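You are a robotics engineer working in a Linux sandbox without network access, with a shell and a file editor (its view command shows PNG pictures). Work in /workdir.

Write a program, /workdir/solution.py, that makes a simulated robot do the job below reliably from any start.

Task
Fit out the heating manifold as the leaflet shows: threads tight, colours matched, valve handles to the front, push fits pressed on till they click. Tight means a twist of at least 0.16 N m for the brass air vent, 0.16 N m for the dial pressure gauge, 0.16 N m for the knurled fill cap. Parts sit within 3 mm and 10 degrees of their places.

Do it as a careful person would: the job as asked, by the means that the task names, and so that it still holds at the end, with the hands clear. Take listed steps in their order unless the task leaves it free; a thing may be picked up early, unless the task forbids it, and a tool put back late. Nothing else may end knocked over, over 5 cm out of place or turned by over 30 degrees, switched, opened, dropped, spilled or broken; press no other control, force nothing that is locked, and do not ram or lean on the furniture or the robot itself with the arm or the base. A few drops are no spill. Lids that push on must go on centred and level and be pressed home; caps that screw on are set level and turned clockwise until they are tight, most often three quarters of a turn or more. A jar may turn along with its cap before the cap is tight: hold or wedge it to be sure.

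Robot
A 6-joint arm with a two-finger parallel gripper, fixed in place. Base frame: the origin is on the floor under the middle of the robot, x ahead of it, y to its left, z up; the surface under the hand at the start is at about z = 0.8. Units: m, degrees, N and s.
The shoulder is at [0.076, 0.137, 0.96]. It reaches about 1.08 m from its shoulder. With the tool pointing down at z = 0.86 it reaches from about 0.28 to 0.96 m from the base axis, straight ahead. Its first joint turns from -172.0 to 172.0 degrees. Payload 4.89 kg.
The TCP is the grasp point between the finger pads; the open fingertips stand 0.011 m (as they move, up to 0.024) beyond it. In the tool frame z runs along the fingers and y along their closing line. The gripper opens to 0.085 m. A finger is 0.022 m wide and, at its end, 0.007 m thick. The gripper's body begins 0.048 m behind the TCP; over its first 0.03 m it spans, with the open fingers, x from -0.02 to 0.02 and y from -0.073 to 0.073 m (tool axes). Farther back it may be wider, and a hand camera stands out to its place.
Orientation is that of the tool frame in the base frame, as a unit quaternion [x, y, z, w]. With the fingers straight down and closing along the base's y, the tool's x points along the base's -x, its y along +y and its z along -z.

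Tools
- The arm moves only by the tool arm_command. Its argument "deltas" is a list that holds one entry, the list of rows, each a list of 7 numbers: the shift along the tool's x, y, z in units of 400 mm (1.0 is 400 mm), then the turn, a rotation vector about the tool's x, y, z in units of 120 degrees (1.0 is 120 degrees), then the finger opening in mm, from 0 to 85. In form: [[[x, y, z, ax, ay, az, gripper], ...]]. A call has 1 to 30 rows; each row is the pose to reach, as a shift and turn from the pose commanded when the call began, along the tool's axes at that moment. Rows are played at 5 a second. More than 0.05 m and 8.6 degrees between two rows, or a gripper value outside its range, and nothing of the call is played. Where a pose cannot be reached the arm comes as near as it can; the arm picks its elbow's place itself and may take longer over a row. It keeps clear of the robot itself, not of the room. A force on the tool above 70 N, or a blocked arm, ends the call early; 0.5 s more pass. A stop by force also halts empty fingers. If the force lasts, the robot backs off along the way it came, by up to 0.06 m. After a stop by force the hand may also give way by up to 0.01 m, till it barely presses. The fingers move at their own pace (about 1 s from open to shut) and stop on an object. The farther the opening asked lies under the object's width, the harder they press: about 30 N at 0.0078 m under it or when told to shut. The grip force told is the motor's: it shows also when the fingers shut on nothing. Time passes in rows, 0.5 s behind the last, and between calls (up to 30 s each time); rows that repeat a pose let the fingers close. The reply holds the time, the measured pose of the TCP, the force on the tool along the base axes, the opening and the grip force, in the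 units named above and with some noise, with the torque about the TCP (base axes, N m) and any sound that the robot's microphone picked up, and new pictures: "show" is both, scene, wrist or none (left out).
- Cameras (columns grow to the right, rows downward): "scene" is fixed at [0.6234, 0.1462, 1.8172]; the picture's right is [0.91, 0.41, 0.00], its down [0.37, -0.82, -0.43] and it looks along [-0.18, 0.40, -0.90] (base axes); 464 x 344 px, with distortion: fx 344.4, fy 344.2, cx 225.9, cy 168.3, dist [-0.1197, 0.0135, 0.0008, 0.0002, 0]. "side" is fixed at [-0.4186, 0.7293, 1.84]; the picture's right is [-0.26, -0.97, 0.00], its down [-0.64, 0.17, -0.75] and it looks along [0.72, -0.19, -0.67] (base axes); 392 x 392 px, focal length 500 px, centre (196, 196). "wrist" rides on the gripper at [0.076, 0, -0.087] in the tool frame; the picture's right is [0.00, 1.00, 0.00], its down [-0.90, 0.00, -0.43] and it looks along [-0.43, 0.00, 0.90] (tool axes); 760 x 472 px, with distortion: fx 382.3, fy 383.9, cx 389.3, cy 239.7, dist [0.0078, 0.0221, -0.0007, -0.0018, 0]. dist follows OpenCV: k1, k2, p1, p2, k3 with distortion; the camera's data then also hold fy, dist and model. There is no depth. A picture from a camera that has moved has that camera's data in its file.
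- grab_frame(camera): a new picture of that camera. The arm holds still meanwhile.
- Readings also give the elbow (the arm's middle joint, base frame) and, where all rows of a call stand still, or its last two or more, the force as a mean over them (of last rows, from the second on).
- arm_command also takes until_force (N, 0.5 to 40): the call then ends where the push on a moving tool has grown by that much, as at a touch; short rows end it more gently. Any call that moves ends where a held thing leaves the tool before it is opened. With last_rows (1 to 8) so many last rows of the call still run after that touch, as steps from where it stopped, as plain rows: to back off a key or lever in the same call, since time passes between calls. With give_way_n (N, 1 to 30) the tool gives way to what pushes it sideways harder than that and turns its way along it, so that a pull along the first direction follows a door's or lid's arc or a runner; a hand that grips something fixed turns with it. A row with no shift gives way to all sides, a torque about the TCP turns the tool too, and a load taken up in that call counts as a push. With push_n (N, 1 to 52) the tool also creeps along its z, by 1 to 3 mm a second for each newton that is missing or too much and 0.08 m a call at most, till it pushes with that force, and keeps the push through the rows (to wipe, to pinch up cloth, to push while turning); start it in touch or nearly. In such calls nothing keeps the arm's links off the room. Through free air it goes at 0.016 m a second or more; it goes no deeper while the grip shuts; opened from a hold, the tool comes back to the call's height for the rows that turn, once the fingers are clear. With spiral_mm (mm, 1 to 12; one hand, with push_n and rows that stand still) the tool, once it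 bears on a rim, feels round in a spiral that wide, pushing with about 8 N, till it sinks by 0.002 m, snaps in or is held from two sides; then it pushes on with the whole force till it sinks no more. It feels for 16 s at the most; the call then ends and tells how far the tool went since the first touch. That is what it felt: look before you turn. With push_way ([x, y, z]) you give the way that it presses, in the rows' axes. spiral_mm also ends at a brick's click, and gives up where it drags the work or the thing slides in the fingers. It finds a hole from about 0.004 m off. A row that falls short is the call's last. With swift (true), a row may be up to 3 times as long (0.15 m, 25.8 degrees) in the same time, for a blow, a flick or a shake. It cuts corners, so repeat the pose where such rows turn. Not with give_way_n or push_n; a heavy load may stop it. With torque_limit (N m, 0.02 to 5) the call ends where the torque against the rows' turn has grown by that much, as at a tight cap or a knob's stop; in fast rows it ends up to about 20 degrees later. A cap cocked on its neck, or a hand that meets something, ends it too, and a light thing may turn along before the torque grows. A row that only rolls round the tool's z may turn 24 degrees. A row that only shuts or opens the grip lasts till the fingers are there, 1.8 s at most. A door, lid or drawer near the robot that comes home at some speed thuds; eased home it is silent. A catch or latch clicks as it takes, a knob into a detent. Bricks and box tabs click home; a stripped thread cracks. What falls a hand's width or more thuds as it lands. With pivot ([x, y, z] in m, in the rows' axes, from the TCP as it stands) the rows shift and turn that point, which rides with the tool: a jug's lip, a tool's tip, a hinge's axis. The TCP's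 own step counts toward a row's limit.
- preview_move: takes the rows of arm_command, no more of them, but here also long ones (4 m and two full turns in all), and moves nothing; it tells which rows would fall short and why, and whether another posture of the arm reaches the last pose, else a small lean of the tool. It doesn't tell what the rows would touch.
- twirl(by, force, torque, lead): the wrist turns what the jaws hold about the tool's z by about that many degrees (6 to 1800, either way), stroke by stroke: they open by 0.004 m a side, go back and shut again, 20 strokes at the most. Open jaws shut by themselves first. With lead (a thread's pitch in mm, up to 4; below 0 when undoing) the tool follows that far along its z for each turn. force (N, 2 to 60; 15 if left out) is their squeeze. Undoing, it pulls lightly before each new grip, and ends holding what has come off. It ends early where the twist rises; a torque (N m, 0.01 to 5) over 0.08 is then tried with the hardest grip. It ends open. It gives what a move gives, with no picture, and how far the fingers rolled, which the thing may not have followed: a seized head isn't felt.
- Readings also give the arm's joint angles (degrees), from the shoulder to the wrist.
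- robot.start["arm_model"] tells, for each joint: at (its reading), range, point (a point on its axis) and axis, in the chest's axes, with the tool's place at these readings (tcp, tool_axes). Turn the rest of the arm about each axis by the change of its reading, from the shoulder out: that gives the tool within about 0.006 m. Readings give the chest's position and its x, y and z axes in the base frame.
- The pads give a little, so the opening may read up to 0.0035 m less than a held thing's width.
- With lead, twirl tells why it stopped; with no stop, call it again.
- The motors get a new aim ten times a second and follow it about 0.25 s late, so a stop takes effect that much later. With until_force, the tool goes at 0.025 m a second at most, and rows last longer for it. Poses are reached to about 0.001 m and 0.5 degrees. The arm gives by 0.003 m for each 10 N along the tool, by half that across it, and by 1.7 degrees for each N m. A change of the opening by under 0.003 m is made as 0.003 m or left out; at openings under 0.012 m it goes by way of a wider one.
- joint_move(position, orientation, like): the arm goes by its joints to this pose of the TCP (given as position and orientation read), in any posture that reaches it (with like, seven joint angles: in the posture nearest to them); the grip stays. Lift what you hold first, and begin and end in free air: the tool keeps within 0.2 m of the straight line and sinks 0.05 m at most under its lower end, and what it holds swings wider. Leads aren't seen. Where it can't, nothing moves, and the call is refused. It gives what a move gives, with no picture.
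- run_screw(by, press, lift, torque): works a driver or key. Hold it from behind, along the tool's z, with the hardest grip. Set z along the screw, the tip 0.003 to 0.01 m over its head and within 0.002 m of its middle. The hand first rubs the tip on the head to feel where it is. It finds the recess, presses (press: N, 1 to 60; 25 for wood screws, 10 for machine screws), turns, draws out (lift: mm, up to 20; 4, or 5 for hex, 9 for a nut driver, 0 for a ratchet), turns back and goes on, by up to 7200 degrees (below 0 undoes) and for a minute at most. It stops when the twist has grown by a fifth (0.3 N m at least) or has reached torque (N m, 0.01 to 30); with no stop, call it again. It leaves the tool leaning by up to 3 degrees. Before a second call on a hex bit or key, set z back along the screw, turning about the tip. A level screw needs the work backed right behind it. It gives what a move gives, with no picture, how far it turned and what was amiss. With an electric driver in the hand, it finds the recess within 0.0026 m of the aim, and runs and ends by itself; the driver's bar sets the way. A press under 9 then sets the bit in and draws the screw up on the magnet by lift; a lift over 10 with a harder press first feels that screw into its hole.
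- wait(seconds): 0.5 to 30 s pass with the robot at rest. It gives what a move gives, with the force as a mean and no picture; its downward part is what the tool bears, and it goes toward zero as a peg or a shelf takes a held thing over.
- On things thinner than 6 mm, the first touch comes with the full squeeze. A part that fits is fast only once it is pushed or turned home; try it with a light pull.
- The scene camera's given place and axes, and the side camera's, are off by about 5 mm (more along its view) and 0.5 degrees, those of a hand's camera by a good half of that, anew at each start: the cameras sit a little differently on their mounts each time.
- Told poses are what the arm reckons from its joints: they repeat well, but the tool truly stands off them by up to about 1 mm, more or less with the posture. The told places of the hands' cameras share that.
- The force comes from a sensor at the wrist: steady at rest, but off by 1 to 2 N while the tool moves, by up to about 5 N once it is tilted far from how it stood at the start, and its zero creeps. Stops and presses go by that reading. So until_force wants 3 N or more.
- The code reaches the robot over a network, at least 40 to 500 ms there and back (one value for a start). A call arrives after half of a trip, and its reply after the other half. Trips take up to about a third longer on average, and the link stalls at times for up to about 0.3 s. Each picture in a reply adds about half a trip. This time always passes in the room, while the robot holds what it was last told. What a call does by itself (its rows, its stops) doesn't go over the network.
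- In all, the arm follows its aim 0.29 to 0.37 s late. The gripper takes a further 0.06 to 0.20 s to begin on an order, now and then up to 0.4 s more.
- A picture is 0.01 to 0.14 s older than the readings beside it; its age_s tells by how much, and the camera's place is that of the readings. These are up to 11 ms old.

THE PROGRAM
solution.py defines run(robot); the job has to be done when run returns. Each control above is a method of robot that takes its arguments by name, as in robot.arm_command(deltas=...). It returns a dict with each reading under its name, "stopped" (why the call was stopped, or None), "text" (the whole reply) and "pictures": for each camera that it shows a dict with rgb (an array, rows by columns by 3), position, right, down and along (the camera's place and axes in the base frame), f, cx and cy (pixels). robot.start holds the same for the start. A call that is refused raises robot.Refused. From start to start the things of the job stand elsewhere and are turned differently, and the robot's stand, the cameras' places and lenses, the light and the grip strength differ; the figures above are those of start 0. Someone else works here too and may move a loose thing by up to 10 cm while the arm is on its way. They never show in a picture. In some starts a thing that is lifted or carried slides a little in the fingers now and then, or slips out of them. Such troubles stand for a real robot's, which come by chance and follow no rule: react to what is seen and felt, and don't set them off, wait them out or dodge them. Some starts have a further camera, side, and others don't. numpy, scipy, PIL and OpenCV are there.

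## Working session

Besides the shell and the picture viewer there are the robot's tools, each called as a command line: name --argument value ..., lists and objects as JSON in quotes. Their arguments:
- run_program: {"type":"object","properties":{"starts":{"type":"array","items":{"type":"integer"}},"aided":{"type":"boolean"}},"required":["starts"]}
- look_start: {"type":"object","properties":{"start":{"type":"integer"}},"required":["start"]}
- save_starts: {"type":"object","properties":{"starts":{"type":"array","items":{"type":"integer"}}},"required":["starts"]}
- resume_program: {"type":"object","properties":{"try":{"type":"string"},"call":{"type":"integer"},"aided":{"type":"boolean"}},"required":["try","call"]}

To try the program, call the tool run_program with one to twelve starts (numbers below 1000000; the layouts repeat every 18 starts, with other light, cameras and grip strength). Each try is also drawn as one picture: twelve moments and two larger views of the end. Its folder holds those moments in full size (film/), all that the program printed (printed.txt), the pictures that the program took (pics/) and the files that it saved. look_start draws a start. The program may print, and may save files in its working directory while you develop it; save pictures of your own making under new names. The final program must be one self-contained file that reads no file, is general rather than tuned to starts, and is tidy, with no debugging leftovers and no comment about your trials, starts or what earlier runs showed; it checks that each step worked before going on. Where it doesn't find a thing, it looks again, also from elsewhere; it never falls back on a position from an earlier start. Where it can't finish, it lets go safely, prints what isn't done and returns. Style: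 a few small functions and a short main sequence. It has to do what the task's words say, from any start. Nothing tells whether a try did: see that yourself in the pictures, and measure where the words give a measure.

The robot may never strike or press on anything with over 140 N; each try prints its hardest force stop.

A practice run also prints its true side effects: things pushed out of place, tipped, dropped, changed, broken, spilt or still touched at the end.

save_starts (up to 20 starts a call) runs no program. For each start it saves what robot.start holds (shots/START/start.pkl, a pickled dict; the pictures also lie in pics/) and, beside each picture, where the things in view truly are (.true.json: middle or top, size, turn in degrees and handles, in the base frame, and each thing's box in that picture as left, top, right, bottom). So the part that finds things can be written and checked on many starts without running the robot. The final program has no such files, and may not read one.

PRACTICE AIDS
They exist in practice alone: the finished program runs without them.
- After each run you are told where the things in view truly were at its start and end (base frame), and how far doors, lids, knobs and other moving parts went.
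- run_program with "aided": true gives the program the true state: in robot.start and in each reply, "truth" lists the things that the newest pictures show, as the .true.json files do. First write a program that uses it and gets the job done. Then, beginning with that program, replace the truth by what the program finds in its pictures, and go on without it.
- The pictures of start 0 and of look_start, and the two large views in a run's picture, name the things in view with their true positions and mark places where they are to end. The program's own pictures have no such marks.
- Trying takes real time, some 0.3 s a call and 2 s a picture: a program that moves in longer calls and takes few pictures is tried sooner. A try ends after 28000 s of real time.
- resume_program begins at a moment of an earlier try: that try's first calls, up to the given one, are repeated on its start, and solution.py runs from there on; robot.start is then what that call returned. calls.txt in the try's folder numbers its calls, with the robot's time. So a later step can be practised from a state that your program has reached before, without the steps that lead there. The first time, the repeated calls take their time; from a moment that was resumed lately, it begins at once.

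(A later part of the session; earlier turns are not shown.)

```bash
cd /workdir/dev/src; sed -n 1,260p 80_job*
```

```text
# ---------------------------------------------------------------- taking stock

TABLE_HEIGHT = 0.8
CALIBRATION_ANGLES = [(0, 0), (0, -25), (55, 0), (110, 10), (0, 20), (-55, 0), (-110, 10)]  # yaw, lean
INSPECTION_ANGLES = [[(-50, 0), (50, 0)], [(115, -10), (0, -20), (-115, -10)]]
SURVEY_STOPS = np.array([-47, -38, -29, -17, -7, 6, 15, 27, 37, 45]) / 100  # uneven, as the ports repeat evenly
SURVEY_ROWS = [(-0.1, 0, 0.46, 14), (0.03, 0.06, 0.47, -14), (0.1, 0.15, 0.4, 0),  # y, z, range, lean
               (-0.22, 0, 0.36, 8), (0.1, 0, 0.4, 28)]


class Bench:
    """What is known of the workplace: the manifold's pose, the parts, and points on everything else."""

    def __init__(self, pose):
        self.pose, self.parts, self.clutter = pose, leaflet(), np.zeros((0, 3))
        self.touched, self.doubted, self.surveys = [], [], 0

    def at(self, x, y, z=0.0):
        return origin(self.pose @ shift([x, y, z]))

    def port(self, part, height):
        """The part's pose over its port with its foot at this height and its handle to the front."""
        return self.pose @ shift([PORTS[part.port], 0, height]) @ turn(Z, -90)

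    def placed(self, without=None):
        return [part for part in self.parts if part.pose is not None and part is not without]

    def room(self, without=None):
        skins = [place(part.pose, part.shape.skin) for part in self.placed(without)]
        return Room(self.pose, np.vstack([self.clutter, *self.touched, place(self.pose, manifold_skin()), *skins]))

    def in_parts(self, points, margin, without=None):
        inside = np.zeros(len(points), bool)
        for part in self.placed(without):
            inside |= part.shape.contains(local(part.pose, points), margin)
        return inside

    def note_clutter(self, points):
        """Keeps the points that are not on the manifold, on a part or stray by one. Tall things tip and get a margin."""
        x, y, z = abs(local(self.pose, points).T)
        clutter = ((x > 0.175) | (y > 0.035)) & ~self.in_parts(points, 0.008)
        near = clutter & self.in_parts(points, 0.02)
        clutter[near] = cKDTree(points[clutter]).query_ball_point(points[near], 0.01, return_length=True) > 25
        tall = thinned(points[clutter & (z > 0.12) & ((x > 0.2) | (y > 0.08))], 0.01)
        self.clutter = np.vstack([points[clutter], *(tall + 0.01 * side for side in [*around(4), -2 * Z])])

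    def doubts(self, shape, pose):
        """How often a closer look has not shown such a part at this place."""
        return sum(norm(middle_of(shape, pose) - spot) < 0.012 for sought, spot in self.doubted if sought is shape)

    def ranked(self, shape, fits):
        """The fits that are neither another part nor the same thing again, best first; doubted ones count less."""
        kept = []
        for quality, pose in sorted(((quality - 0.2 * self.doubts(shape, pose), pose) for quality, pose in fits),
                                    key=lambda result: -result[0]):
            if (self.in_parts(place(pose, shape.skin), 2 * MM).mean() < 0.3
                    and all(norm(middle_of(shape, pose) - middle_of(shape, other)) > 0.02 for _, other in kept)):
                kept.append((quality, pose))
        return kept


def find_manifold(arm):
    """Spots the manifold, swinging the arm aside for new pictures if need be, and calibrates the hand camera on it."""
    first = arm.joints
    for swing in (0, 30, -30, 60, -60):
        if swing:
            arm.follow(links_at(arm.base, arm.spaced([arm.joints, first + [swing, 0, 0, 0, 0, 0]], [0.03]))[3])
            arm.hold(show="both")
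        score, rough = max((spot_manifold(View(picture), TABLE_HEIGHT - TABLE)
                            for picture in arm.reply["pictures"].values()), key=lambda found: found[0])
        if score > 0.6:
            bench = Bench(rough)
            views = [view for yaw, lean in CALIBRATION_ANGLES
                     for view in arm.visit(bench.room(), bench.at(0, -0.02, 0.03), 0.33, yaw, lean)]
            bench.pose, arm.mount = calibrate(views, rough)
            arm.balance = board_tone(views, bench.pose)
            return bench
    raise Trouble("the manifold was not found")


def search(views, bench, shape, count, hints):
    """Poses of parts of this shape, best first: sought where hinted, upright and toppled, until enough are sure."""
    def too_few():
        return sum(quality > shape.sure + 0.1 for quality, _ in bench.ranked(shape, fits)) < count

    hinted = [(best_views(views, middle_of(shape, pose)), pose) for pose in hints]
    fits = [settle(near, shape, [pose]) for near, pose in hinted if len(near) > 1]
    if too_few():
        spots = [(best_views(views, seed), seed) for seed in seeds(views, bench.pose, shape, 12)]
        spots = [(near, seed) for near, seed in spots if len(near) > 1]
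        fits += [settle(near, shape, guesses_near(near, bench.pose, shape, seed, UPRIGHT)[1]) for near, seed in spots]
    if too_few():
        rest = [(*guesses_near(near, bench.pose, shape, seed, toppled(shape)), near) for near, seed in spots]
        fits += [settle(near, shape, guesses) for _, guesses, near in sorted(rest, key=lambda one: -one[0])[:7]]
    return [pose for quality, pose in bench.ranked(shape, fits) if quality > shape.sure - 0.25]


def survey(arm, bench):
    """Looks over the bench, from elsewhere and more widely each time, for the loose parts and for all else."""
    room, views, stops = bench.room(), [], SURVEY_STOPS + RANDOM.uniform(-0.02, 0.02)
    for y, z, distance, lean in SURVEY_ROWS[:3 + bench.surveys // 2]:
        views += [view for x in stops for view in arm.visit(room, bench.at(x, y, z), distance, 0, lean, opening=0)]
        stops = stops[::-1]
    loose = {part: part.pose for part in bench.parts if not part.in_port}
    for part in loose:
        part.pose = None
    for shape in dict.fromkeys(part.shape for part in loose):
        alike = [part for part in loose if part.shape is shape]
        hints = [loose[part] for part in alike if loose[part] is not None]
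        for part, pose in zip(alike, search(views, bench, shape, len(alike), hints)):
            part.pose = pose
    bench.note_clutter(point_cloud(views, bench.pose))
    bench.surveys += 1


def straightened(shape, pose):
    """The pose, set quite upright or quite upside down if it nearly is."""
    top, up = pose @ shift(shape.hold[1] * Z), np.sign(axis(pose)[2]) * Z
    return frame(origin(top), axis(top, 0), up) @ shift(-shape.hold[1] * Z) if angle(axis(pose), up) < 8 else pose


def measure(views, bench, shape, guess):
    """The quality and pose of the best fit near the guess. A valve's ends look alike, so it keeps its direction."""
    middle, stances = middle_of(shape, guess), np.array([shift(-origin(guess)) @ guess] * 3)
    guesses = [guesses_near(views, bench.pose, shape, middle, some)[1] for some in (stances, toppled(shape))]
    quality, pose = settle(views, shape, [guess, *np.concatenate(guesses)])
    if quality < shape.sure:  # in deep shade the colours mislead, so go by the outline alone
        stances = np.concatenate([UPRIGHT] + 3 * [toppled(shape)])
        guesses = shift(RANDOM.normal(middle, 0.003, (len(stances), 3))) @ stances @ shift(-shape.middle)
        pose = settle(views, shape, [pose, *grounded(bench.pose, shape, guesses)], (9, 7, 5, 4, 3, 2, 2))[1]
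    ends = [0, 180] if shape.handle is None else [180 * (dot(axis(pose), axis(guess)) < -0.5)]
    pose = settle(views, shape, swung(shape, pose, turn(X, np.array(ends))))[1]
    return settle(views, shape, [settle(views, shape, [pose, *swung(shape, pose, turn(around(4), 12))])[1]])


def inspect(arm, bench, part):
    """Measures a loose part from near by, from more sides unless it clearly stands upright. Returns the views.

    A part whose colours show poorly, as in the hand's shadow, is believed if its outline fits the better.
    """
    if part.pose is None:
        raise Trouble("it was not found")
    shape, middle, views, quality = part.shape, middle_of(part.shape, part.pose), [], 0
    for angles in INSPECTION_ANGLES:
        views += [view for yaw, lean in angles for view in arm.visit(bench.room(), middle, 0.2, yaw, lean)]
        views = best_views(views, middle)
        if len(views) > 1:
            quality, part.pose = measure(views, bench, shape, part.pose)
            if quality < 0.5 * shape.sure or (quality > shape.sure + 0.1 and angle(axis(part.pose), Z) < 4):
                break
    support = fit(views, shape.outline, part.pose, part.pose, np.zeros(6), [2])[2] if views else 0
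    if (quality * max(1, support / 0.26) < shape.sure
            or bench.in_parts(place(part.pose, shape.skin), 2 * MM, part).mean() > 0.3):
        bench.doubted.append((shape, middle))
        part.pose = None
        raise Trouble("it is not where it was seen")
    part.hidden &= norm(middle_of(shape, part.pose) - middle) < 0.002
    part.pose, part.quality = straightened(shape, part.pose), quality
    return views


# ---------------------------------------------------------------- carrying a part

def rests(arm, bench, part):
    """Poses for the part on a free spot of the board's front strip: turned about, upright or, if upside down, lying.

    With each comes whether it may be turned about its own axis, and a cost if it would stand on a narrow foot.
    """
    shape, yaws = part.shape, turn(Z, np.arange(0, 360, 45))
    spots = place(bench.pose, grid(np.arange(-0.28, 0.29, 0.01), np.arange(-0.135, -0.105, 0.01), [BOARD]))
    gaps = bench.room(part).fine.query(spots + 0.02 * Z)[0]
    spot = spots[np.argmax(np.minimum(gaps, 0.075) - 0.1 * abs(norm(spots - arm.base) - 0.55))]
    stances = [(yaw @ shift(-middle_of(shape, part.pose)) @ part.pose, False) for yaw in yaws] + [(np.eye(4), True)]
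    if axis(part.pose)[2] < -0.5:
        stances += [(yaw @ turn(Y, -90) @ shift(-shape.middle), shape.handle is None) for yaw in yaws]
    narrow = shape.profile[:3, 1].max() < 0.01
    return [(shift(spot - place(stance, shape.skin)[:, 2].min() * Z) @ stance, spin, 30 * narrow * (axis(stance)[2] > 0.9))
            for stance, spin in stances]


def transfers(arm, bench, part, grasps, costs):
    """Ways to take the part over its port, or else to a free spot from where that can be done.

    Each is given by its cost, the grasp, the goal and whether the goal is the port.
    """
    def to_port(picks):
        return best_transfer(arm, room, shape, grasps, picks, bench.port(part, part.ready),
                             part.entry - part.ready + HOVER, shape.handle is None)

    shape, room = part.shape, bench.room(part)
    picks = pick_costs(arm, room, shape, part.pose, grasps, costs)
    direct, grasp, goal = to_port(picks)
    yield direct, grasp, goal, True
    for rest, spin, unsteady in rests(arm, bench, part) if direct > 9 and np.isfinite(picks).any() else []:
        first, grasp, goal = best_transfer(arm, room, shape, grasps, picks, rest, HOVER, spin)
        if np.isfinite(first):
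            second = min(to_port(pick_costs(arm, room, shape, goal, grasps, costs))[0], 40)
            if second < direct - 2:
                yield first + unsteady + second / 2 + 1, grasp, goal, False


def plan(arm, bench, part):
    """The best way to take the part on; grasps from in-between sides are tried as long as there is no good one."""
    best = (np.inf,)
    for offset, good in ((0, 12), (7.5, 25), (3.75, 25), (11.25, np.inf)):
        best = min(best, *transfers(arm, bench, part, *grasps_on(part.shape, offset)), key=lambda option: option[0])
        if best[0] < good:
            return best[1:]
    part.pose = None
    raise Trouble("there is no way to take it")


def last_look(arm, part, views):
    """Checks that the part is still there, unless it has turned out to be hidden from here, and refines its pose."""
    shape, view, middle = part.shape, arm.look(), middle_of(part.shape, part.pose)
    quality, pose = settle([view], shape, [part.pose])
    aside = norm(np.cross(middle_of(shape, pose) - middle, unit(middle - origin(view.camera))))
    missed, excused = quality < 0.55 * part.quality or aside > 0.004, part.hidden
    part.hidden = missed and not excused
    if part.hidden:
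        raise Trouble("it is hidden or has moved")
    if not missed:
        part.pose = straightened(shape, settle(views + [view], shape, [part.pose], (2, 2))[1])


def close_on(arm, bench, part, tool):
    """Goes in along the fingers to this pose and grips the part."""
    width, back = 2 * part.shape.radius, tool @ shift(-APPROACH * Z)
    arm.move(tool, 0.004, until_force=4)
    if norm(origin(arm.pose) - origin(tool)) > 0.003:
        tips = grid([-0.008, 0, 0.008], np.array([-1, 1]) * (arm.width / 2 + 0.004), [tip_length(arm.width) + MM])
        bench.touched.append(place(arm.pose, tips))
        arm.move(back)
        raise Trouble("the fingers met something on their way in")
    arm.grip(width - SQUEEZE)
    if abs(arm.width + 1.5 * MM - width) > 0.004:
        arm.grip(width + SPARE)
        arm.move(back)
        raise Trouble("the fingers did not get hold of it")


def pick(arm, bench, part, views, grasp):
    arm.grip(2 * part.shape.radius + SPARE)
    arm.travel(bench.room(), part.pose @ grasp @ shift(-APPROACH * Z))
    last_look(arm, part, views)
    tool = part.pose @ grasp
    close_on(arm, bench, part, tool)
    arm.carry(part.shape, np.linalg.inv(grasp @ step(step_between(tool, arm.pose) * [1, 0, 1, 0, 1, 0])))
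    arm.move(lifted(part.shape, part.pose, tool), 0.008)
    check_grip(arm, part)


def gripping(arm, part):
    return arm.held is not None and arm.width > 2 * part.shape.radius - 0.006


def check_grip(arm, part):
    if not gripping(arm, part):
```

```bash
cd /workdir/dev/src; sed -n 261,480p 80_job*; cat ../dbg.py ../drop.py
```

```text
        raise Trouble("it slipped out of the fingers")


def check_hold(arm, part):
    """Looks at the part in the hand, where it may have slid."""
    shape, view = part.shape, arm.look()
    check_grip(arm, part)
    pose, tips = arm.pose @ arm.held, origin(arm.pose @ shift(0.015 * Z))
    gripped = origin(pose) + axis(pose) * np.clip(dot(tips - origin(pose), axis(pose)), *shape.hold)
    pivot, fits = frame(gripped, np.cross(axis(arm.pose, 1), axis(pose)), axis(pose)), []
    for slide in np.arange(0, 0.021, 0.002):
        fitted, _, support = fit([view], lambda eye: shape.outline(eye, whole=True), shift(-slide * Z) @ pose, pivot,
                                 [0.001, 0.0005, 0.002, 0.01, 0.04, 0], [5, 3, 2, 2])
        fits.append((support - 5 * slide, fitted))
    arm.carry(shape, np.linalg.inv(arm.pose) @ max(fits, key=lambda result: result[0])[1])


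def let_go(arm, part):
    part.pose = arm.pose @ arm.held
    arm.carry(part.shape, None)
    arm.grip(2 * part.shape.radius + SPARE)
    arm.move(shift(HOVER * Z) @ arm.pose, 0.01)


def lay_down(arm, bench, part, goal):
    arm.travel(bench.room(part), shift(HOVER * Z) @ goal @ np.linalg.inv(arm.held))
    check_hold(arm, part)
    arm.move(shift(-0.008 * Z) @ goal @ np.linalg.inv(arm.held), 0.002, until_force=4)
    let_go(arm, part)


def set_in(arm, bench, part, goal):
    """Lowers the part into its port; pushes lightly if it binds, and feels for the way in if it stays on the rim.

    If it has slid in the fingers, its height does not tell whether it is in, so that has to be felt.
    """
    def tool_at(height):
        return shift((height - part.ready) * Z) @ goal @ np.linalg.inv(arm.held)

    def left():
        check_grip(arm, part)
        return (origin(arm.pose @ arm.held) - origin(goal))[2]

    half, taken, arm.heard = (part.entry - part.ready) / 2, origin(arm.held), ""
    arm.travel(bench.room(part), tool_at(part.entry + HOVER))
    for _ in range(2):
        check_hold(arm, part)
        arm.move(tool_at(part.entry + 0.006), 0.01)
        arm.move(tool_at(part.ready - 0.008), 0.002, until_force=5)
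        down, slid = (-Z @ arm.pose[:3, :3]).tolist(), part.threaded and norm(origin(arm.held) - taken) > half
        if left() > 1.5 * MM:
            arm.hold(6, push_n=8, push_way=down)
        if left() > half or slid:
            slid &= "sank" not in str(arm.hold(push_n=8, push_way=down, spiral_mm=4)["stopped"])
        if (left() < half and not slid) or "snap" in arm.heard:
            part.in_port = True
            return let_go(arm, part)
        arm.move(tool_at(part.entry + HOVER), 0.01)
    raise Trouble("it does not go into its port")


def free_hand(arm, bench, part):
    """After trouble: puts down a part that is still in the hand, or notes that it fell, maybe into its port."""
    arm.hold(5)
    if gripping(arm, part):
        room, grasp = bench.room(part), np.linalg.inv(arm.held)[None]
        goal = min(rests(arm, bench, part),
                   key=lambda rest: rest[2] + place_costs(arm, room, part.shape, rest[0], grasp, HOVER, True)[0])[0]
        try:
            lay_down(arm, bench, part, goal)
        except Trouble:
            if gripping(arm, part):
                arm.move(shift(-0.4 * Z) @ arm.pose, 0.005, until_force=4)
    if arm.held is not None:
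        let_go(arm, part)
        port = bench.port(part, part.ready)
        part.pose = port if norm((origin(part.pose) - origin(port))[:2]) < 0.01 else None


# ---------------------------------------------------------------- fastening

TWIST = 0.22  # N m; 0.16 counts as tight
PITCH = 1.3  # mm


def screw_tight(arm, bench, part):
    """Turns the part from above until the twist has risen; undoes it if that comes too soon for a thread run home."""
    shape, room, rolled = part.shape, bench.room(part), 0
    top = bench.port(part, part.ready + max(shape.hold[0] + 0.005, shape.hold[1] - 0.016))
    tools = top @ AZIMUTHS @ frame(tip_length(2 * shape.radius) * Z, X, -Z)
    strokes = tools[:, None] @ turn(Z, np.arange(0, 121, 30))
    tool = tools[np.argmin(path_costs(arm, room, strokes, 2 * shape.radius + 0.014))]
    arm.travel(bench.room(), shift(HOVER * Z) @ tool)
    arm.grip(2 * shape.radius + SPARE)
    arm.move(tool, 0.004, until_force=4)
    while norm(origin(arm.pose) - origin(tool)) < 0.012 and rolled < 2500 and not part.fast:
        reply = arm.twirl(by=720, force=15, torque=TWIST, lead=PITCH)
        rolled += reply["fingers rolled"]
        part.fast = "twist" in str(reply["stopped"]) and rolled > 500
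        if reply["stopped"] and not part.fast:
            arm.twirl(by=-rolled - 360, force=30, lead=-PITCH)
            arm.grip(2 * shape.radius + SPARE)
            break
    arm.move(shift(HOVER * Z) @ arm.pose, 0.01)
    if not part.fast:
        raise Trouble("its thread did not run home")


def press_home(arm, bench, part):
    """Presses on the part's top with shut fingers until it clicks."""
    top = bench.port(part, part.ready + part.shape.length)
    tools = top @ AZIMUTHS @ frame(0 * X, X, -Z) @ turn(X, np.array([[0], [-8], [8]])) @ shift(-tip_length(0) * Z)
    costs = path_costs(arm, bench.room(part), shift(np.outer([0, 0.02], Z)) @ tools[..., None, :, :], 0)
    costs += np.array([[0], [1], [1]]) + angle(axis(tools, 0), axis(arm.pose, 0)) / 200
    tool = tools[np.unravel_index(np.argmin(costs), costs.shape)]
    arm.travel(bench.room(), shift(0.025 * Z) @ tool)
    arm.grip(0)
    for force in (28, 38):
        arm.move(shift(-0.03 * Z) @ tool, 0.003, until_force=force)
        arm.move(shift(0.02 * Z) @ tool, 0.01)
        part.fast = "snap" in arm.heard
        if part.fast:
            return
    if part.shape.handle is not None:  # only one end of a valve takes the port, so it must be upside down
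        part.pose = swung(part.shape, part.pose, turn(X, 180))
    raise Trouble("it did not click")


def set_straight(arm, bench, part, pose):
    """Grips a part that sits askew at this pose, and moves it to where it belongs."""
    goal, opening, (grasps, costs) = bench.port(part, part.seat), 2 * part.shape.radius + SPARE, grasps_on(part.shape)
    paths = (np.array([pose, goal])[:, None] @ grasps[:, :, None, None] @ shift(np.outer([0, 0.3, 1], -APPROACH * Z)))
    costs = costs + path_costs(arm, bench.room(part), paths.reshape(*costs.shape, -1, 4, 4), opening, np.isfinite(costs))
    if np.isfinite(costs.min()):
        grasp = grasps[np.unravel_index(np.argmin(costs), costs.shape)]
        arm.grip(opening)
        arm.travel(bench.room(), pose @ grasp @ shift(-APPROACH * Z))
        close_on(arm, bench, part, pose @ grasp)
        arm.move(goal @ grasp, 0.001)
        arm.grip(opening)
        arm.move(goal @ grasp @ shift(-APPROACH * Z), 0.01)


def verify(arm, bench, part):
    """Looks whether the part sits in its place, and measures the manifold anew as it shifts a little in its cradle."""
    shape, yaw = part.shape, RANDOM.uniform(25, 45)
    part.pose, part.done = bench.port(part, part.seat), False
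    views = [view for side in (yaw, -yaw) for view in arm.visit(bench.room(), middle_of(shape, part.pose), 0.24, side, -15)]
    if not views:
        raise Trouble("it could not be looked at")
    bench.pose = fit(views, manifold_outline, bench.pose, bench.pose, [MM, MM, 0.2 * MM, 0, 0, 0.003], [3, 2, 2])[0]
    goal = bench.port(part, part.seat)
    quality, pose = settle(views, shape, [goal, bench.port(part, part.ready)], (6, 4, 3, 2, 2))
    error = step_between(goal @ shift(shape.middle), pose @ shift(shape.middle))
    if quality < 0.6 * shape.sure or abs(error[2]) > 3 * MM or norm(error[3:5]) > np.radians(8):
        raise Trouble("it is not seen in its place")
    if norm(error[:2]) > 2.2 * MM or abs(error[5]) > np.radians(5):
        if not part.threaded:
            set_straight(arm, bench, part, goal @ step(error * [1, 1, 0, 0, 0, 1]))
        raise Trouble("it sat askew")
    part.done = True


# ---------------------------------------------------------------- the job

GOES = 14


def fetch(arm, bench, part):
    """Brings the part into its port, or to a spot from where that can be done."""
    if part.pose is None:
        survey(arm, bench)
    views = inspect(arm, bench, part)
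    grasp, goal, to_port = plan(arm, bench, part)
    pick(arm, bench, part, views, grasp)
    (set_in if to_port else lay_down)(arm, bench, part, goal)


def fasten(arm, bench, part):
    """Screws or presses the part home. If that fails, it counts as loose again."""
    try:
        (screw_tight if part.threaded else press_home)(arm, bench, part)
    finally:
        part.in_port = part.fast


def install(arm, bench, part, below):
    """Takes the part from wherever it is to being seen fast in its place, in several goes if need be."""
    for _ in range(GOES):
        try:
            if not part.in_port:
                fetch(arm, bench, part)
            if part.in_port and not part.fast:
                fasten(arm, bench, part)
            if part.fast:
                for fitted in below[:1] + [part]:  # the valve may have turned under the part
                    verify(arm, bench, fitted)
                return
        except (Trouble, arm.robot.Refused) as trouble:
            print(f"{part.name}: {trouble}")
            free_hand(arm, bench, part)


def run(robot):
    arm = Arm(robot)
    try:
        bench = find_manifold(arm)
    except (Trouble, robot.Refused) as trouble:
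        return print(f"Nothing is done: {trouble}")
    for index, part in enumerate(bench.parts):
        below = [other for other in bench.parts[:index] if other.port == part.port]
        if all(other.fast for other in below):
            install(arm, bench, part, below)
    arm.move(shift(0.05 * Z) @ arm.pose)
    left = [part.name for part in bench.parts if not part.done]
    print("Not done: " + ", ".join(left) if left else "The manifold is fitted out.")


# ======== development logging (not part of the solution)
import pickle, time as _time, traceback
np.set_printoptions(precision=1, suppress=True, linewidth=200)
META, STACK, LOG, G = [], [], open('log.txt', 'w'), {}
_print = print
def log(*a):
    _print('%6.1f' % (G['arm'].reply['time'] if 'arm' in G else 0), *a, file=LOG, flush=True)
def print(*a):
    log('PRINT', *a); _print(*a, flush=True)
def brief(r):
    d = {k[:7]: r[k] for k in ('stopped', 'heard', 'force', 'gripper_width', 'fingers rolled', 'strokes', 'the tool went since the first touch') if r.get(k) is not None}
    if 'stopped' in d: d['stopped'] = d['stopped'].split('; the commanded')[0].replace('the force on the tool changed by as much as was asked', 'F').replace('stopped in ', '')
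    return ' '.join('%s=%s' % kv for kv in d.items())
_init, _look, _note, _rows = Arm.__init__, Arm.look, Arm.note, Arm.rows
def init(self, robot):
    _init(self, robot); G['arm'] = self; G['n'] = 0; G['cpu'] = _time.process_time()
def look(self):
    v = _look(self)
    META.append(dict(tag=STACK[-1] if STACK else '', part=G.get('part'), tool=v.tool, opening=v.opening, truth=self.reply.get('truth'), time=self.reply['time'], mount=self.mount, balance=self.balance, call=G['n'],
                     bench=G['bench'].pose if 'bench' in G else None, pos=np.array(self.reply['pictures']['wrist']['position'])))
    pickle.dump(META, open('meta.pkl', 'wb'))
    return v
def rows(self, steps, **o):
    G['opt'] = o
    return _rows(self, steps, **o)
def note(self, reply):
    G['n'] += 1; r = _note(self, reply); o = G.pop('opt', {'twirl': 1})
    if (o and 'show' not in o) or r['stopped'] or r.get('heard'):
        at = self.pose if self.held is None else self.pose @ self.held
        log('    #%d' % G['n'], {k: v for k, v in o.items() if k != 'push_way'}, 'tcp' if self.held is None else 'foot', local(G['bench'].pose, origin(at)[None])[0] * 1e3 if 'bench' in G else '', 'roll %.0f' % self.joints[-1], brief(r))
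    return r
Arm.__init__, Arm.look, Arm.note, Arm.rows = init, look, note, rows
def show(part, pose):
    if pose is None: return 'None'
    b = G['bench'].pose; m = middle_of(part.shape, pose)
    s = 'mid %s axis %s' % (local(b, m[None])[0] * 1e3, np.round(axis(pose) @ b[:3, :3], 2).tolist())
    c = origin(pose @ shift(part.shape.middle + (0.006 * X if part.shape.handle is not None else 0)))
    T = [t for t in (G['arm'].reply.get('truth') or (META[-1]['truth'] if META else None) or []) if 'size' in t and abs(t['size'][2] - part.shape.length) < 0.0015]
    if T:
        t = min(T, key=lambda t: norm(c - t['centre'])); s += ' | off truth %s tilt %.0f/%s yaw %s' % ((c - t['centre']) @ b[:3, :3] * 1e3, angle(axis(pose), Z), t['tilt'], t['yaw'])
    return s
def wrap(name):
    f = globals()[name]
    def g(*a, **k):
        part = next((x for x in a if isinstance(x, Part)), None)
        for x in a:
            if isinstance(x, Bench): G['bench'] = x
        if part: G['part'] = part.name
        STACK.append(name); log('#%d' % G['n'], name, part.name if part else '', 'cpu %.0f' % (_time.process_time() - G['cpu']))
        before = G['arm'].held
        try: r = f(*a, **k)
        finally: STACK.pop()
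        arm = G['arm']
        if name == 'survey':
            pickle.dump((G['bench'].pose, G['bench'].clutter, [(p.name, p.pose) for p in G['bench'].parts]), open('survey%d.pkl' % G['n'], 'wb'))
            for p in G['bench'].parts:
                if not p.in_port: log('     ', p.name, show(p, p.pose))
        if name == 'inspect': log('     ', show(part, part.pose))
        if name == 'plan':
            g_, goal, port = r[0], r[1], r[2]
            log('      lean %.0f tip at %s to_port %s tool axis at goal %s' % (angle(axis(g_), -Z), origin(g_ @ shift(0.024 * Z)) * 1e3, port, np.round(axis(goal @ g_) @ G['bench'].pose[:3, :3], 2).tolist()))
        if name == 'pick': log('      width %.1f grip %.0f' % (arm.width * 1e3, arm.reply['grasp_force']))
        if name == 'check_hold':
            log('      change', step_between(before, arm.held) * np.repeat([1e3, 57.3], 3), 'width %.1f' % (arm.width * 1e3)); log('      before', show(part, arm.pose @ before)); log('      after ', show(part, arm.pose @ arm.held))
        return r
    globals()[name] = g
for _n in 'find_manifold survey inspect plan pick check_hold let_go lay_down set_in screw_tight press_home verify free_hand set_straight'.split(): wrap(_n)
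_settle = settle
def settle(views, shape, guesses, *a):
    r = _settle(views, shape, guesses, *a)
    if STACK and STACK[-1] != 'survey': log('      settle', len(views), len(guesses), '%.2f' % r[0])
    if STACK and STACK[-1] == 'verify':
        part = next(p for p in G['bench'].parts if p.name == G['part'])
        log('      VERIFY', part.name, '%.2f' % r[0], step_between(G['bench'].port(part, part.seat) @ shift(shape.middle), r[1] @ shift(shape.middle)) * np.repeat([1e3, 57.3], 3), show(part, r[1]).split('|')[-1])
    return r
_search = search
def search(views, bench, shape, count, hints):
    ranked, last = bench.ranked, []
    def spy(shape, fits):
        last[:] = ranked(shape, fits); return last
    bench.ranked = spy
    try: return _search(views, bench, shape, count, hints)
    finally:
        del bench.ranked
        log('      search', next(p.name for p in bench.parts if p.shape is shape), [(round(float(q), 2), np.int32(local(bench.pose, middle_of(shape, p)[None])[0, :2] * 1e3).tolist()) for q, p in last[:count + 2]])
_run = run
def run(robot):
    try: _run(robot)
    except Exception: print(traceback.format_exc()[-900:])

# ======== practice only: let parts fall on their way, to try the recovery
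_rng = np.random.default_rng()
DROPS = [_rng.choice(['red tail', 'blue tail', 'yellow tail', 'cap on the red tail', 'cap on the blue tail'])] + [_rng.choice(['air vent', 'pressure gauge', 'fill cap', 'blue valve', 'none', 'none'])]
_follow = Arm.follow
def follow(self, poses, **o):
    if self.held is not None and STACK == ['set_in'] and G.get('part') in DROPS and len(poses) > 3:
        DROPS.remove(G['part']); k = int(_rng.integers(1, len(poses)))
        _follow(self, poses[:k]); was = self.opening
        log('FORCED DROP', G['part'], local(G['bench'].pose, origin(self.pose @ self.held)[None])[0] * 1e3)
        self.grip(was + 0.022); self.grip(was); self.hold(3)
        return False
    return _follow(self, poses, **o)
Arm.follow = follow
```

```bash
cd /workdir; for s in 78 89; do echo == $s; grep -n "FORCED\|PRINT" runs/017_start$s/log.txt | head -12; done; n=$(grep -n "FORCED DROP blue tail" runs/017_start78/log.txt | cut -d: -f1); sed -n "$n,+95p" runs/017_start78/log.txt | cut -c1-220
```

```text
== 78
233: 978.4 FORCED DROP blue tail [ 79.9  -3.2 124.3]
234: 983.8 PRINT blue tail: the arm was stopped on its way
270:1077.9 PRINT blue tail: it did not click
282:1110.8 PRINT blue tail: it is not where it was seen
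294:1217.3 PRINT blue tail: it was not found
306:1375.3 PRINT blue tail: it was not found
318:1528.5 PRINT blue tail: it was not found
330:1723.2 PRINT blue tail: it was not found
342:1922.5 PRINT blue tail: it was not found
354:2113.7 PRINT blue tail: it was not found
366:2306.3 PRINT blue tail: it was not found
378:2496.7 PRINT blue tail: it was not found
== 89
67: 267.6 FORCED DROP air vent [ -49.4 -118.7  162.9]
69: 272.3 PRINT air vent: the arm was stopped on its way
112: 439.1 PRINT air vent: it slipped out of the fingers
345:1336.0 FORCED DROP blue tail [153.2 -17.9 106. ]
346:1340.7 PRINT blue tail: the arm was stopped on its way
386:1562.3 PRINT blue tail: it did not click
394:1576.6 PRINT blue tail: it is not where it was seen
406:1725.7 PRINT blue tail: it was not found
418:1894.6 PRINT blue tail: it was not found
430:2060.4 PRINT blue tail: it was not found
442:2230.9 PRINT blue tail: it was not found
454:2398.0 PRINT blue tail: it was not found
 978.4 FORCED DROP blue tail [ 79.9  -3.2 124.3]
 983.8 PRINT blue tail: the arm was stopped on its way
 983.8 #284 free_hand blue tail cpu 84
 985.8 #285 lay_down blue tail cpu 84
 988.3 #286 check_hold blue tail cpu 84
 989.5       change [-0.7 -0.1 -1.8 -0.2  0.7  0. ] width 15.2
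 989.5       before mid [ 100.1 -135.6   68.4] axis [-0.0, -0.0, 1.0] | off truth [-10.8 -24.   16.9] tilt 0/44 yaw -43.0
 989.5       after  mid [  99.9 -135.7   66.6] axis [0.0, 0.01, 1.0] | off truth [-11.  -24.1  15.1] tilt 1/44 yaw -43.0
 993.6     #288 {'until_force': 4} foot [  99.4 -135.1   -1. ] roll 18 stopped=row 14: F force=[0.5, 0.5, 0.8] gripper=0.0147
 993.6 #288 let_go blue tail cpu 84
 997.1 #290 inspect blue tail cpu 84
1008.3       settle 2 10 1.88
1008.3       settle 2 2 1.87
1008.3       settle 2 5 1.85
1008.3       settle 2 1 1.87
1025.4       settle 5 10 1.60
1025.4       settle 5 2 1.61
1025.4       settle 5 5 1.59
1025.4       settle 5 1 1.61
1025.4       mid [  94.5 -134.7    0.3] axis [0.47, 0.88, -0.01] | off truth [-4.4 -9.6 -0.2] tilt 91/90 yaw -73.0
1025.4 #301 plan blue tail cpu 86
1025.4       lean 90 tip at [-0.5 -1.9 80. ] to_port True tool axis at goal [-0.0, 1.0, -0.0]
1025.4 #301 pick blue tail cpu 86
1034.0       settle 1 1 1.98
1034.0       settle 6 1 1.66
1038.5     #305 {'until_force': 4} tcp [ 113.6 -105.    22.1] roll 13 force=[0.3, 0.4, 0.7] gripper=0.024
1043.2       width 14.5 grip 35
1043.2 #307 set_in blue tail cpu 87
1048.2 #308 check_hold blue tail cpu 87
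1049.4       change [-0.5 -0.8 -0.1 -0.7  0.2 -0. ] width 14.5
1049.4       before mid [-28.4   0.6 192.5] axis [-0.0, 0.0, 1.0] | off truth [  1.1  -0.4 -10. ] tilt 0/180 yaw -97.0
1049.4       after  mid [-28.1   0.9 192.4] axis [-0.0, -0.01, 1.0] | off truth [  1.4  -0.1 -10.1] tilt 1/180 yaw -97.0
1055.8     #311 {'until_force': 5} foot [-29.1  -0.2  90.2] roll 0 force=[0.2, 0.4, -0.4] gripper=0.0145
1055.8 #311 let_go blue tail cpu 87
1059.4 #313 press_home blue tail cpu 87
1070.2     #316 {'until_force': 28} tcp [-28.9  -0.  210.7] roll -1 stopped=row 17: F force=[0.6, 0.1, 2.9] gripper=0.0
1076.2     #318 {'until_force': 38} tcp [-29.2   1.  210.5] roll -1 stopped=row 17: F force=[0.1, 0.3, 2.5] gripper=0.0
1077.9 PRINT blue tail: it did not click
1077.9 #319 free_hand blue tail cpu 87
1079.9 #320 inspect blue tail cpu 87
1092.0       settle 2 10 1.08
1092.0       settle 2 96 1.10
1092.0       settle 2 2 1.14
1092.0       settle 2 5 1.15
1092.0       settle 2 1 1.09
1110.8       settle 5 10 1.12
1110.8       settle 5 2 1.14
1110.8       settle 5 5 1.13
1110.8       settle 5 1 1.14
1110.8 PRINT blue tail: it is not where it was seen
1110.8 #331 free_hand blue tail cpu 90
1114.0 #332 survey  cpu 90
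1217.3       search blue tail [(0.59, [-470, -80]), (0.56, [-499, -104]), (0.54, [-545, -106])]
1217.3       search yellow tail [(1.28, [255, 2])]
1217.3       search cap on the red tail [(2.04, [348, -223]), (1.92, [68, -218]), (1.9, [208, -230])]
1217.3       blue tail None
1217.3       yellow tail mid [255.6   2.9  38.6] axis [-0.01, 0.01, 1.0] | off truth [1.6 1.6 1.1] tilt 1/0 yaw -45.0
1217.3       cap on the red tail mid [ 348.5 -223.3   -2.9] axis [0.02, -0.01, 1.0] | off truth [1.  0.5 0.5] tilt 1/0 yaw 18.0
1217.3       cap on the blue tail mid [  68.6 -218.5   -3. ] axis [-0.02, -0.01, 1.0] | off truth [1.1 0.7 0.5] tilt 1/0 yaw 43.0
1217.3       cap on the yellow tail mid [ 208.6 -230.    -2.7] axis [-0.0, 0.0, 1.0] | off truth [ 1.1 -0.   0.8] tilt 0/0 yaw -93.0
1217.3 #393 inspect blue tail cpu 110
1217.3 PRINT blue tail: it was not found
1217.3 #393 free_hand blue tail cpu 110
1237.8 #394 survey  cpu 110
1375.3       search blue tail [(0.56, [-511, -109]), (0.55, [-486, 63]), (0.47, [-549, -105])]
1375.3       search yellow tail [(1.3, [255, 2])]
1375.3       search cap on the red tail [(1.98, [348, -223]), (1.9, [208, -229]), (1.84, [68, -218])]
1375.3       blue tail None
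1375.3       yellow tail mid [255.2   2.9  38.9] axis [-0.0, 0.01, 1.0] | off truth [1.1 1.6 1.4] tilt 1/0 yaw -45.0
1375.3       cap on the red tail mid [ 348.7 -223.2   -2.5] axis [0.0, -0.03, 1.0] | off truth [1.2 0.6 1. ] tilt 2/0 yaw 18.0
1375.3       cap on the blue tail mid [ 208.7 -229.9   -2.5] axis [-0.01, -0.02, 1.0] | off truth [1.1 0.2 0.9] tilt 1/0 yaw -93.0
1375.3       cap on the yellow tail mid [  68.5 -218.4   -2.7] axis [-0.01, -0.01, 1.0] | off truth [1.  0.8 0.7] tilt 1/0 yaw 43.0
1375.3 #474 inspect blue tail cpu 132
1375.3 PRINT blue tail: it was not found
1375.3 #474 free_hand blue tail cpu 132
1398.1 #475 survey  cpu 132
1528.5       search blue tail [(0.56, [-487, -99]), (0.53, [-484, 66]), (0.47, [-511, -106])]
1528.5       search yellow tail [(1.3, [255, 3])]
1528.5       search cap on the red tail [(2.02, [348, -223]), (1.91, [208, -230]), (1.8, [68, -218])]
1528.5       blue tail None
1528.5       yellow tail mid [255.3   3.7  38.5] axis [-0.0, -0.0, 1.0] | off truth [1.2 2.3 1. ] tilt 0/0 yaw -45.0
1528.5       cap on the red tail mid [ 348.7 -223.4   -2.5] axis [0.01, -0.02, 1.0] | off truth [1.2 0.5 0.9] tilt 1/0 yaw 18.0
1528.5       cap on the blue tail mid [ 208.8 -230.    -2.6] axis [-0.01, -0.01, 1.0] | off truth [1.3 0.  0.8] tilt 1/0 yaw -93.0
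1528.5       cap on the yellow tail mid [  68.4 -218.4   -2.9] axis [-0.01, -0.01, 1.0] | off truth [0.9 0.9 0.6] tilt 1/0 yaw 43.0
1528.5 #555 inspect blue tail cpu 156
1528.5 PRINT blue tail: it was not found
1528.5 #555 free_hand blue tail cpu 156
1554.3 #556 survey  cpu 156
1723.2       search blue tail [(0.57, [-484, 66]), (0.54, [-510, -106]), (0.45, [-475, -104])]
1723.2       search yellow tail [(1.25, [255, 2])]
1723.2       search cap on the red tail [(2.0, [348, -223]), (1.91, [208, -229]), (1.85, [68, -218])]
1723.2       blue tail None
1723.2       yellow tail mid [255.6   2.1  39.8] axis [-0.02, 0.01, 1.0] | off truth [1.6 0.8 2.3] tilt 1/0 yaw -45.0
1723.2       cap on the red tail mid [ 348.5 -223.4   -2.2] axis [0.02, -0.02, 1.0] | off truth [1.  0.4 1.3] tilt 1/0 yaw 18.0
1723.2       cap on the blue tail mid [ 208.6 -229.9   -2.4] axis [0.01, -0.02, 1.0] | off truth [1.1 0.2 1.1] tilt 1/0 yaw -93.0
1723.2       cap on the yellow tail mid [  68.7 -218.4   -2.8] axis [-0.02, 0.0, 1.0] | off truth [1.2 0.8 0.7] tilt 1/0 yaw 43.0
```

```bash
cd /workdir; sed -n "345,395p" runs/017_start89/log.txt | cut -c1-200; echo; sed -n "100,135p" runs/017_start89/log.txt | cut -c1-200
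```

```text
1336.0 FORCED DROP blue tail [153.2 -17.9 106. ]
1340.7 PRINT blue tail: the arm was stopped on its way
1340.7 #491 free_hand blue tail cpu 235
1342.5 #492 let_go blue tail cpu 235
1345.8 #494 survey  cpu 235
1458.2       search blue tail [(1.67, [102, -93]), (0.52, [-487, -97]), (0.47, [-468, -74])]
1458.2       search yellow tail [(1.24, [255, 3]), (0.27, [175, -76]), (0.27, [45, 141])]
1458.2       search cap on the red tail [(1.66, [51, -252]), (1.58, [241, -199]), (1.47, [178, -105])]
1458.2       blue tail mid [102.7 -93.1   2.3] axis [-0.0, 1.0, 0.05] | off truth [ 1.2 -9.6 -0.3] tilt 87/94 yaw 140.0
1458.2       yellow tail mid [255.6   3.8  40.2] axis [0.01, -0.0, 1.0] | off truth [1.  2.4 3.7] tilt 0/0 yaw -45.0
1458.2       cap on the red tail mid [  51.8 -252.3   -2.4] axis [-0.01, -0.0, 1.0] | off truth [1.1 1.8 2.1] tilt 0/0 yaw -6.0
1458.2       cap on the blue tail mid [ 241.6 -199.2   -4.2] axis [-0.13, -0.99, -0.08] | off truth [1.6 1.7 1.2] tilt 95/90 yaw 127.0
1458.2       cap on the yellow tail mid [ 178.9 -105.5    7.8] axis [0.05, -0.05, 1.0] | off truth [0.9 1.7 3.2] tilt 4/0 yaw -82.0
1458.2 #575 inspect blue tail cpu 261
1495.2       settle 2 10 1.66
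1495.2       settle 2 2 1.64
1495.2       settle 2 5 1.64
1495.2       settle 2 1 1.66
1510.5       settle 5 10 1.42
1510.5       settle 5 2 1.40
1510.5       settle 5 5 1.41
1510.5       settle 5 1 1.42
1510.5       mid [103.  -93.9   3.4] axis [-0.02, 1.0, 0.04] | off truth [  1.4 -10.4   0.8] tilt 88/94 yaw 140.0
1510.5 #586 plan blue tail cpu 263
1510.5       lean 90 tip at [ 1.1 -4.1 64. ] to_port True tool axis at goal [-0.5, 0.87, -0.0]
1510.5 #586 pick blue tail cpu 263
1519.3       settle 1 1 1.85
1519.3       settle 6 1 1.42
1523.3     #590 {'until_force': 4} tcp [101.7 -75.8  23.7] roll -12 force=[0.6, -0.1, 0.7] gripper=0.0236
1527.6       width 14.4 grip 24
1527.6 #592 set_in blue tail cpu 264
1531.9 #593 check_hold blue tail cpu 264
1532.9       change [ 0.6 -0.1 -2.  -0.4 -0.6 -0. ] width 14.4
1532.9       before mid [-29.3  -0.5 192.5] axis [-0.01, -0.01, 1.0] | off truth [ 1.8 -0.6 -9.1] tilt 1/178 yaw -150.0
1532.9       after  mid [-29.4  -0.8 190.5] axis [0.01, -0.01, 1.0] | off truth [  1.7  -0.8 -11.1] tilt 1/178 yaw -150.0
1538.0     #596 {'until_force': 5} foot [-29.2  -0.1 103.7] roll -1 stopped=row 13: F force=[1.0, -2.5, 1.0] gripper=0.0144
1540.0     #597 {'push_n': 8} foot [-29.1  -0.  103.7] roll -1 force=[0.7, -2.9, 7.5] gripper=0.0144
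1540.0 #597 let_go blue tail cpu 264
1543.3 #599 press_home blue tail cpu 264
1554.2     #602 {'until_force': 28} tcp [-29.1   0.3 182.4] roll -46 force=[1.0, -0.2, 0.9] gripper=0.0
1560.5     #604 {'until_force': 38} tcp [-28.8   0.1 183.5] roll -46 force=[1.0, -0.5, 0.5] gripper=0.0
1562.3 PRINT blue tail: it did not click
1562.3 #605 free_hand blue tail cpu 264
1564.1 #606 inspect blue tail cpu 264
1576.6       settle 2 10 0.36
1576.6       settle 2 96 0.36
1576.6       settle 2 2 0.33
1576.6       settle 2 5 0.38
1576.6       settle 2 1 0.34
1576.6 PRINT blue tail: it is not where it was seen
1576.6 #611 free_hand blue tail cpu 266

 424.0       settle 5 10 1.14
 424.0       settle 5 2 1.13
 424.0       settle 5 5 1.14
 424.0       settle 5 1 1.13
 424.0       mid [-35.4 -78.2  10.3] axis [0.96, 0.27, -0.07] | off truth [0.3 0.6 2.8] tilt 94/90 yaw 62.0
 424.0 #193 plan air vent cpu 156
 424.0       lean 60 tip at [-3.6 -3.6 22.1] to_port True tool axis at goal [-0.0, 0.87, -0.5]
 424.0 #193 pick air vent cpu 156
 431.5       settle 1 1 1.18
 431.5       settle 6 1 1.11
 435.5     #197 {'until_force': 4} tcp [-33.1 -80.6  25.5] roll 57 force=[0.0, -0.9, -0.7] gripper=0.0404
 439.1     #199 {} foot [-41.7 -85.8  53.9] roll 55 stopped=row 7: the held thing left the tool force=[-0.2, -0.6, -1.3] gripper=0.0216
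 439.1 PRINT air vent: it slipped out of the fingers
 439.1 #199 free_hand air vent cpu 156
 441.0 #200 let_go air vent cpu 156
 444.0 #202 survey  cpu 156
 559.1       search air vent [(1.09, [-32, -74]), (0.56, [28, -137]), (0.51, [78, 25])]
 559.1       search pressure gauge [(1.04, [-140, -185])]
 559.1       search fill cap [(1.62, [30, -125])]
 559.1       search red valve [(0.95, [-261, 1]), (0.47, [-352, 281]), (0.45, [261, 47])]
 559.1       search blue valve [(1.17, [-261, 71])]
 559.1       search yellow valve [(1.04, [-261, -67])]
 559.1       search red tail [(1.23, [255, 56])]
 559.1       search blue tail [(1.15, [255, -53]), (0.49, [-506, -104]), (0.47, [-259, 47])]
 559.1       search yellow tail [(1.19, [255, 3]), (0.7, [-291, 193]), (0.57, [36, -39])]
 559.1       search cap on the red tail [(1.7, [49, -252]), (1.6, [239, -200]), (1.51, [177, -105])]
 559.1       air vent mid [-32.2 -74.1   8.4] axis [0.96, 0.28, -0.02] | off truth [-0.   2.6  0.9] tilt 91/90 yaw 61.0
 559.1       pressure gauge mid [-140.9 -185.9    7.2] axis [0.03, 0.02, 1.0] | off truth [0.7 1.9 2.7] tilt 2/0 yaw 137.0
 559.1       fill cap mid [  30.3 -125.6    2.6] axis [0.01, -0.08, 1.0] | off truth [0.9 1.2 3.1] tilt 4/0 yaw -48.0
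 559.1       red valve mid [-261.5    1.8   22.1] axis [0.0, -0.02, 1.0] | off truth [1.1 2.1 0.5] tilt 1/0 yaw -45.0
 559.1       blue valve mid [-261.7   71.7   23.6] axis [-0.0, -0.03, 1.0] | off truth [1.1 2.7 1.9] tilt 2/0 yaw -45.0
 559.1       yellow valve mid [-261.9  -68.    22.6] axis [0.0, -0.01, 1.0] | off truth [0.8 3.1 1. ] tilt 1/0 yaw -45.0
 559.1       red tail mid [255.8  56.3  38.4] axis [-0.03, 0.05, 1.0] | off truth [1.7 1.7 1.8] tilt 4/0 yaw -45.0
 559.1       blue tail mid [255.8 -53.5  39.1] axis [0.01, 0.03, 1.0] | off truth [1.6 0.8 2.6] tilt 2/0 yaw -45.0
 559.1       yellow tail mid [255.3   3.4  39.4] axis [-0.02, -0.0, 1.0] | off truth [1.9 3.2 2.9] tilt 1/0 yaw -45.0
 559.1       cap on the red tail mid [  49.9 -252.9   -2.5] axis [-0.02, -0.01, 1.0] | off truth [1.2 1.9 2. ] tilt 1/0 yaw -6.0
```

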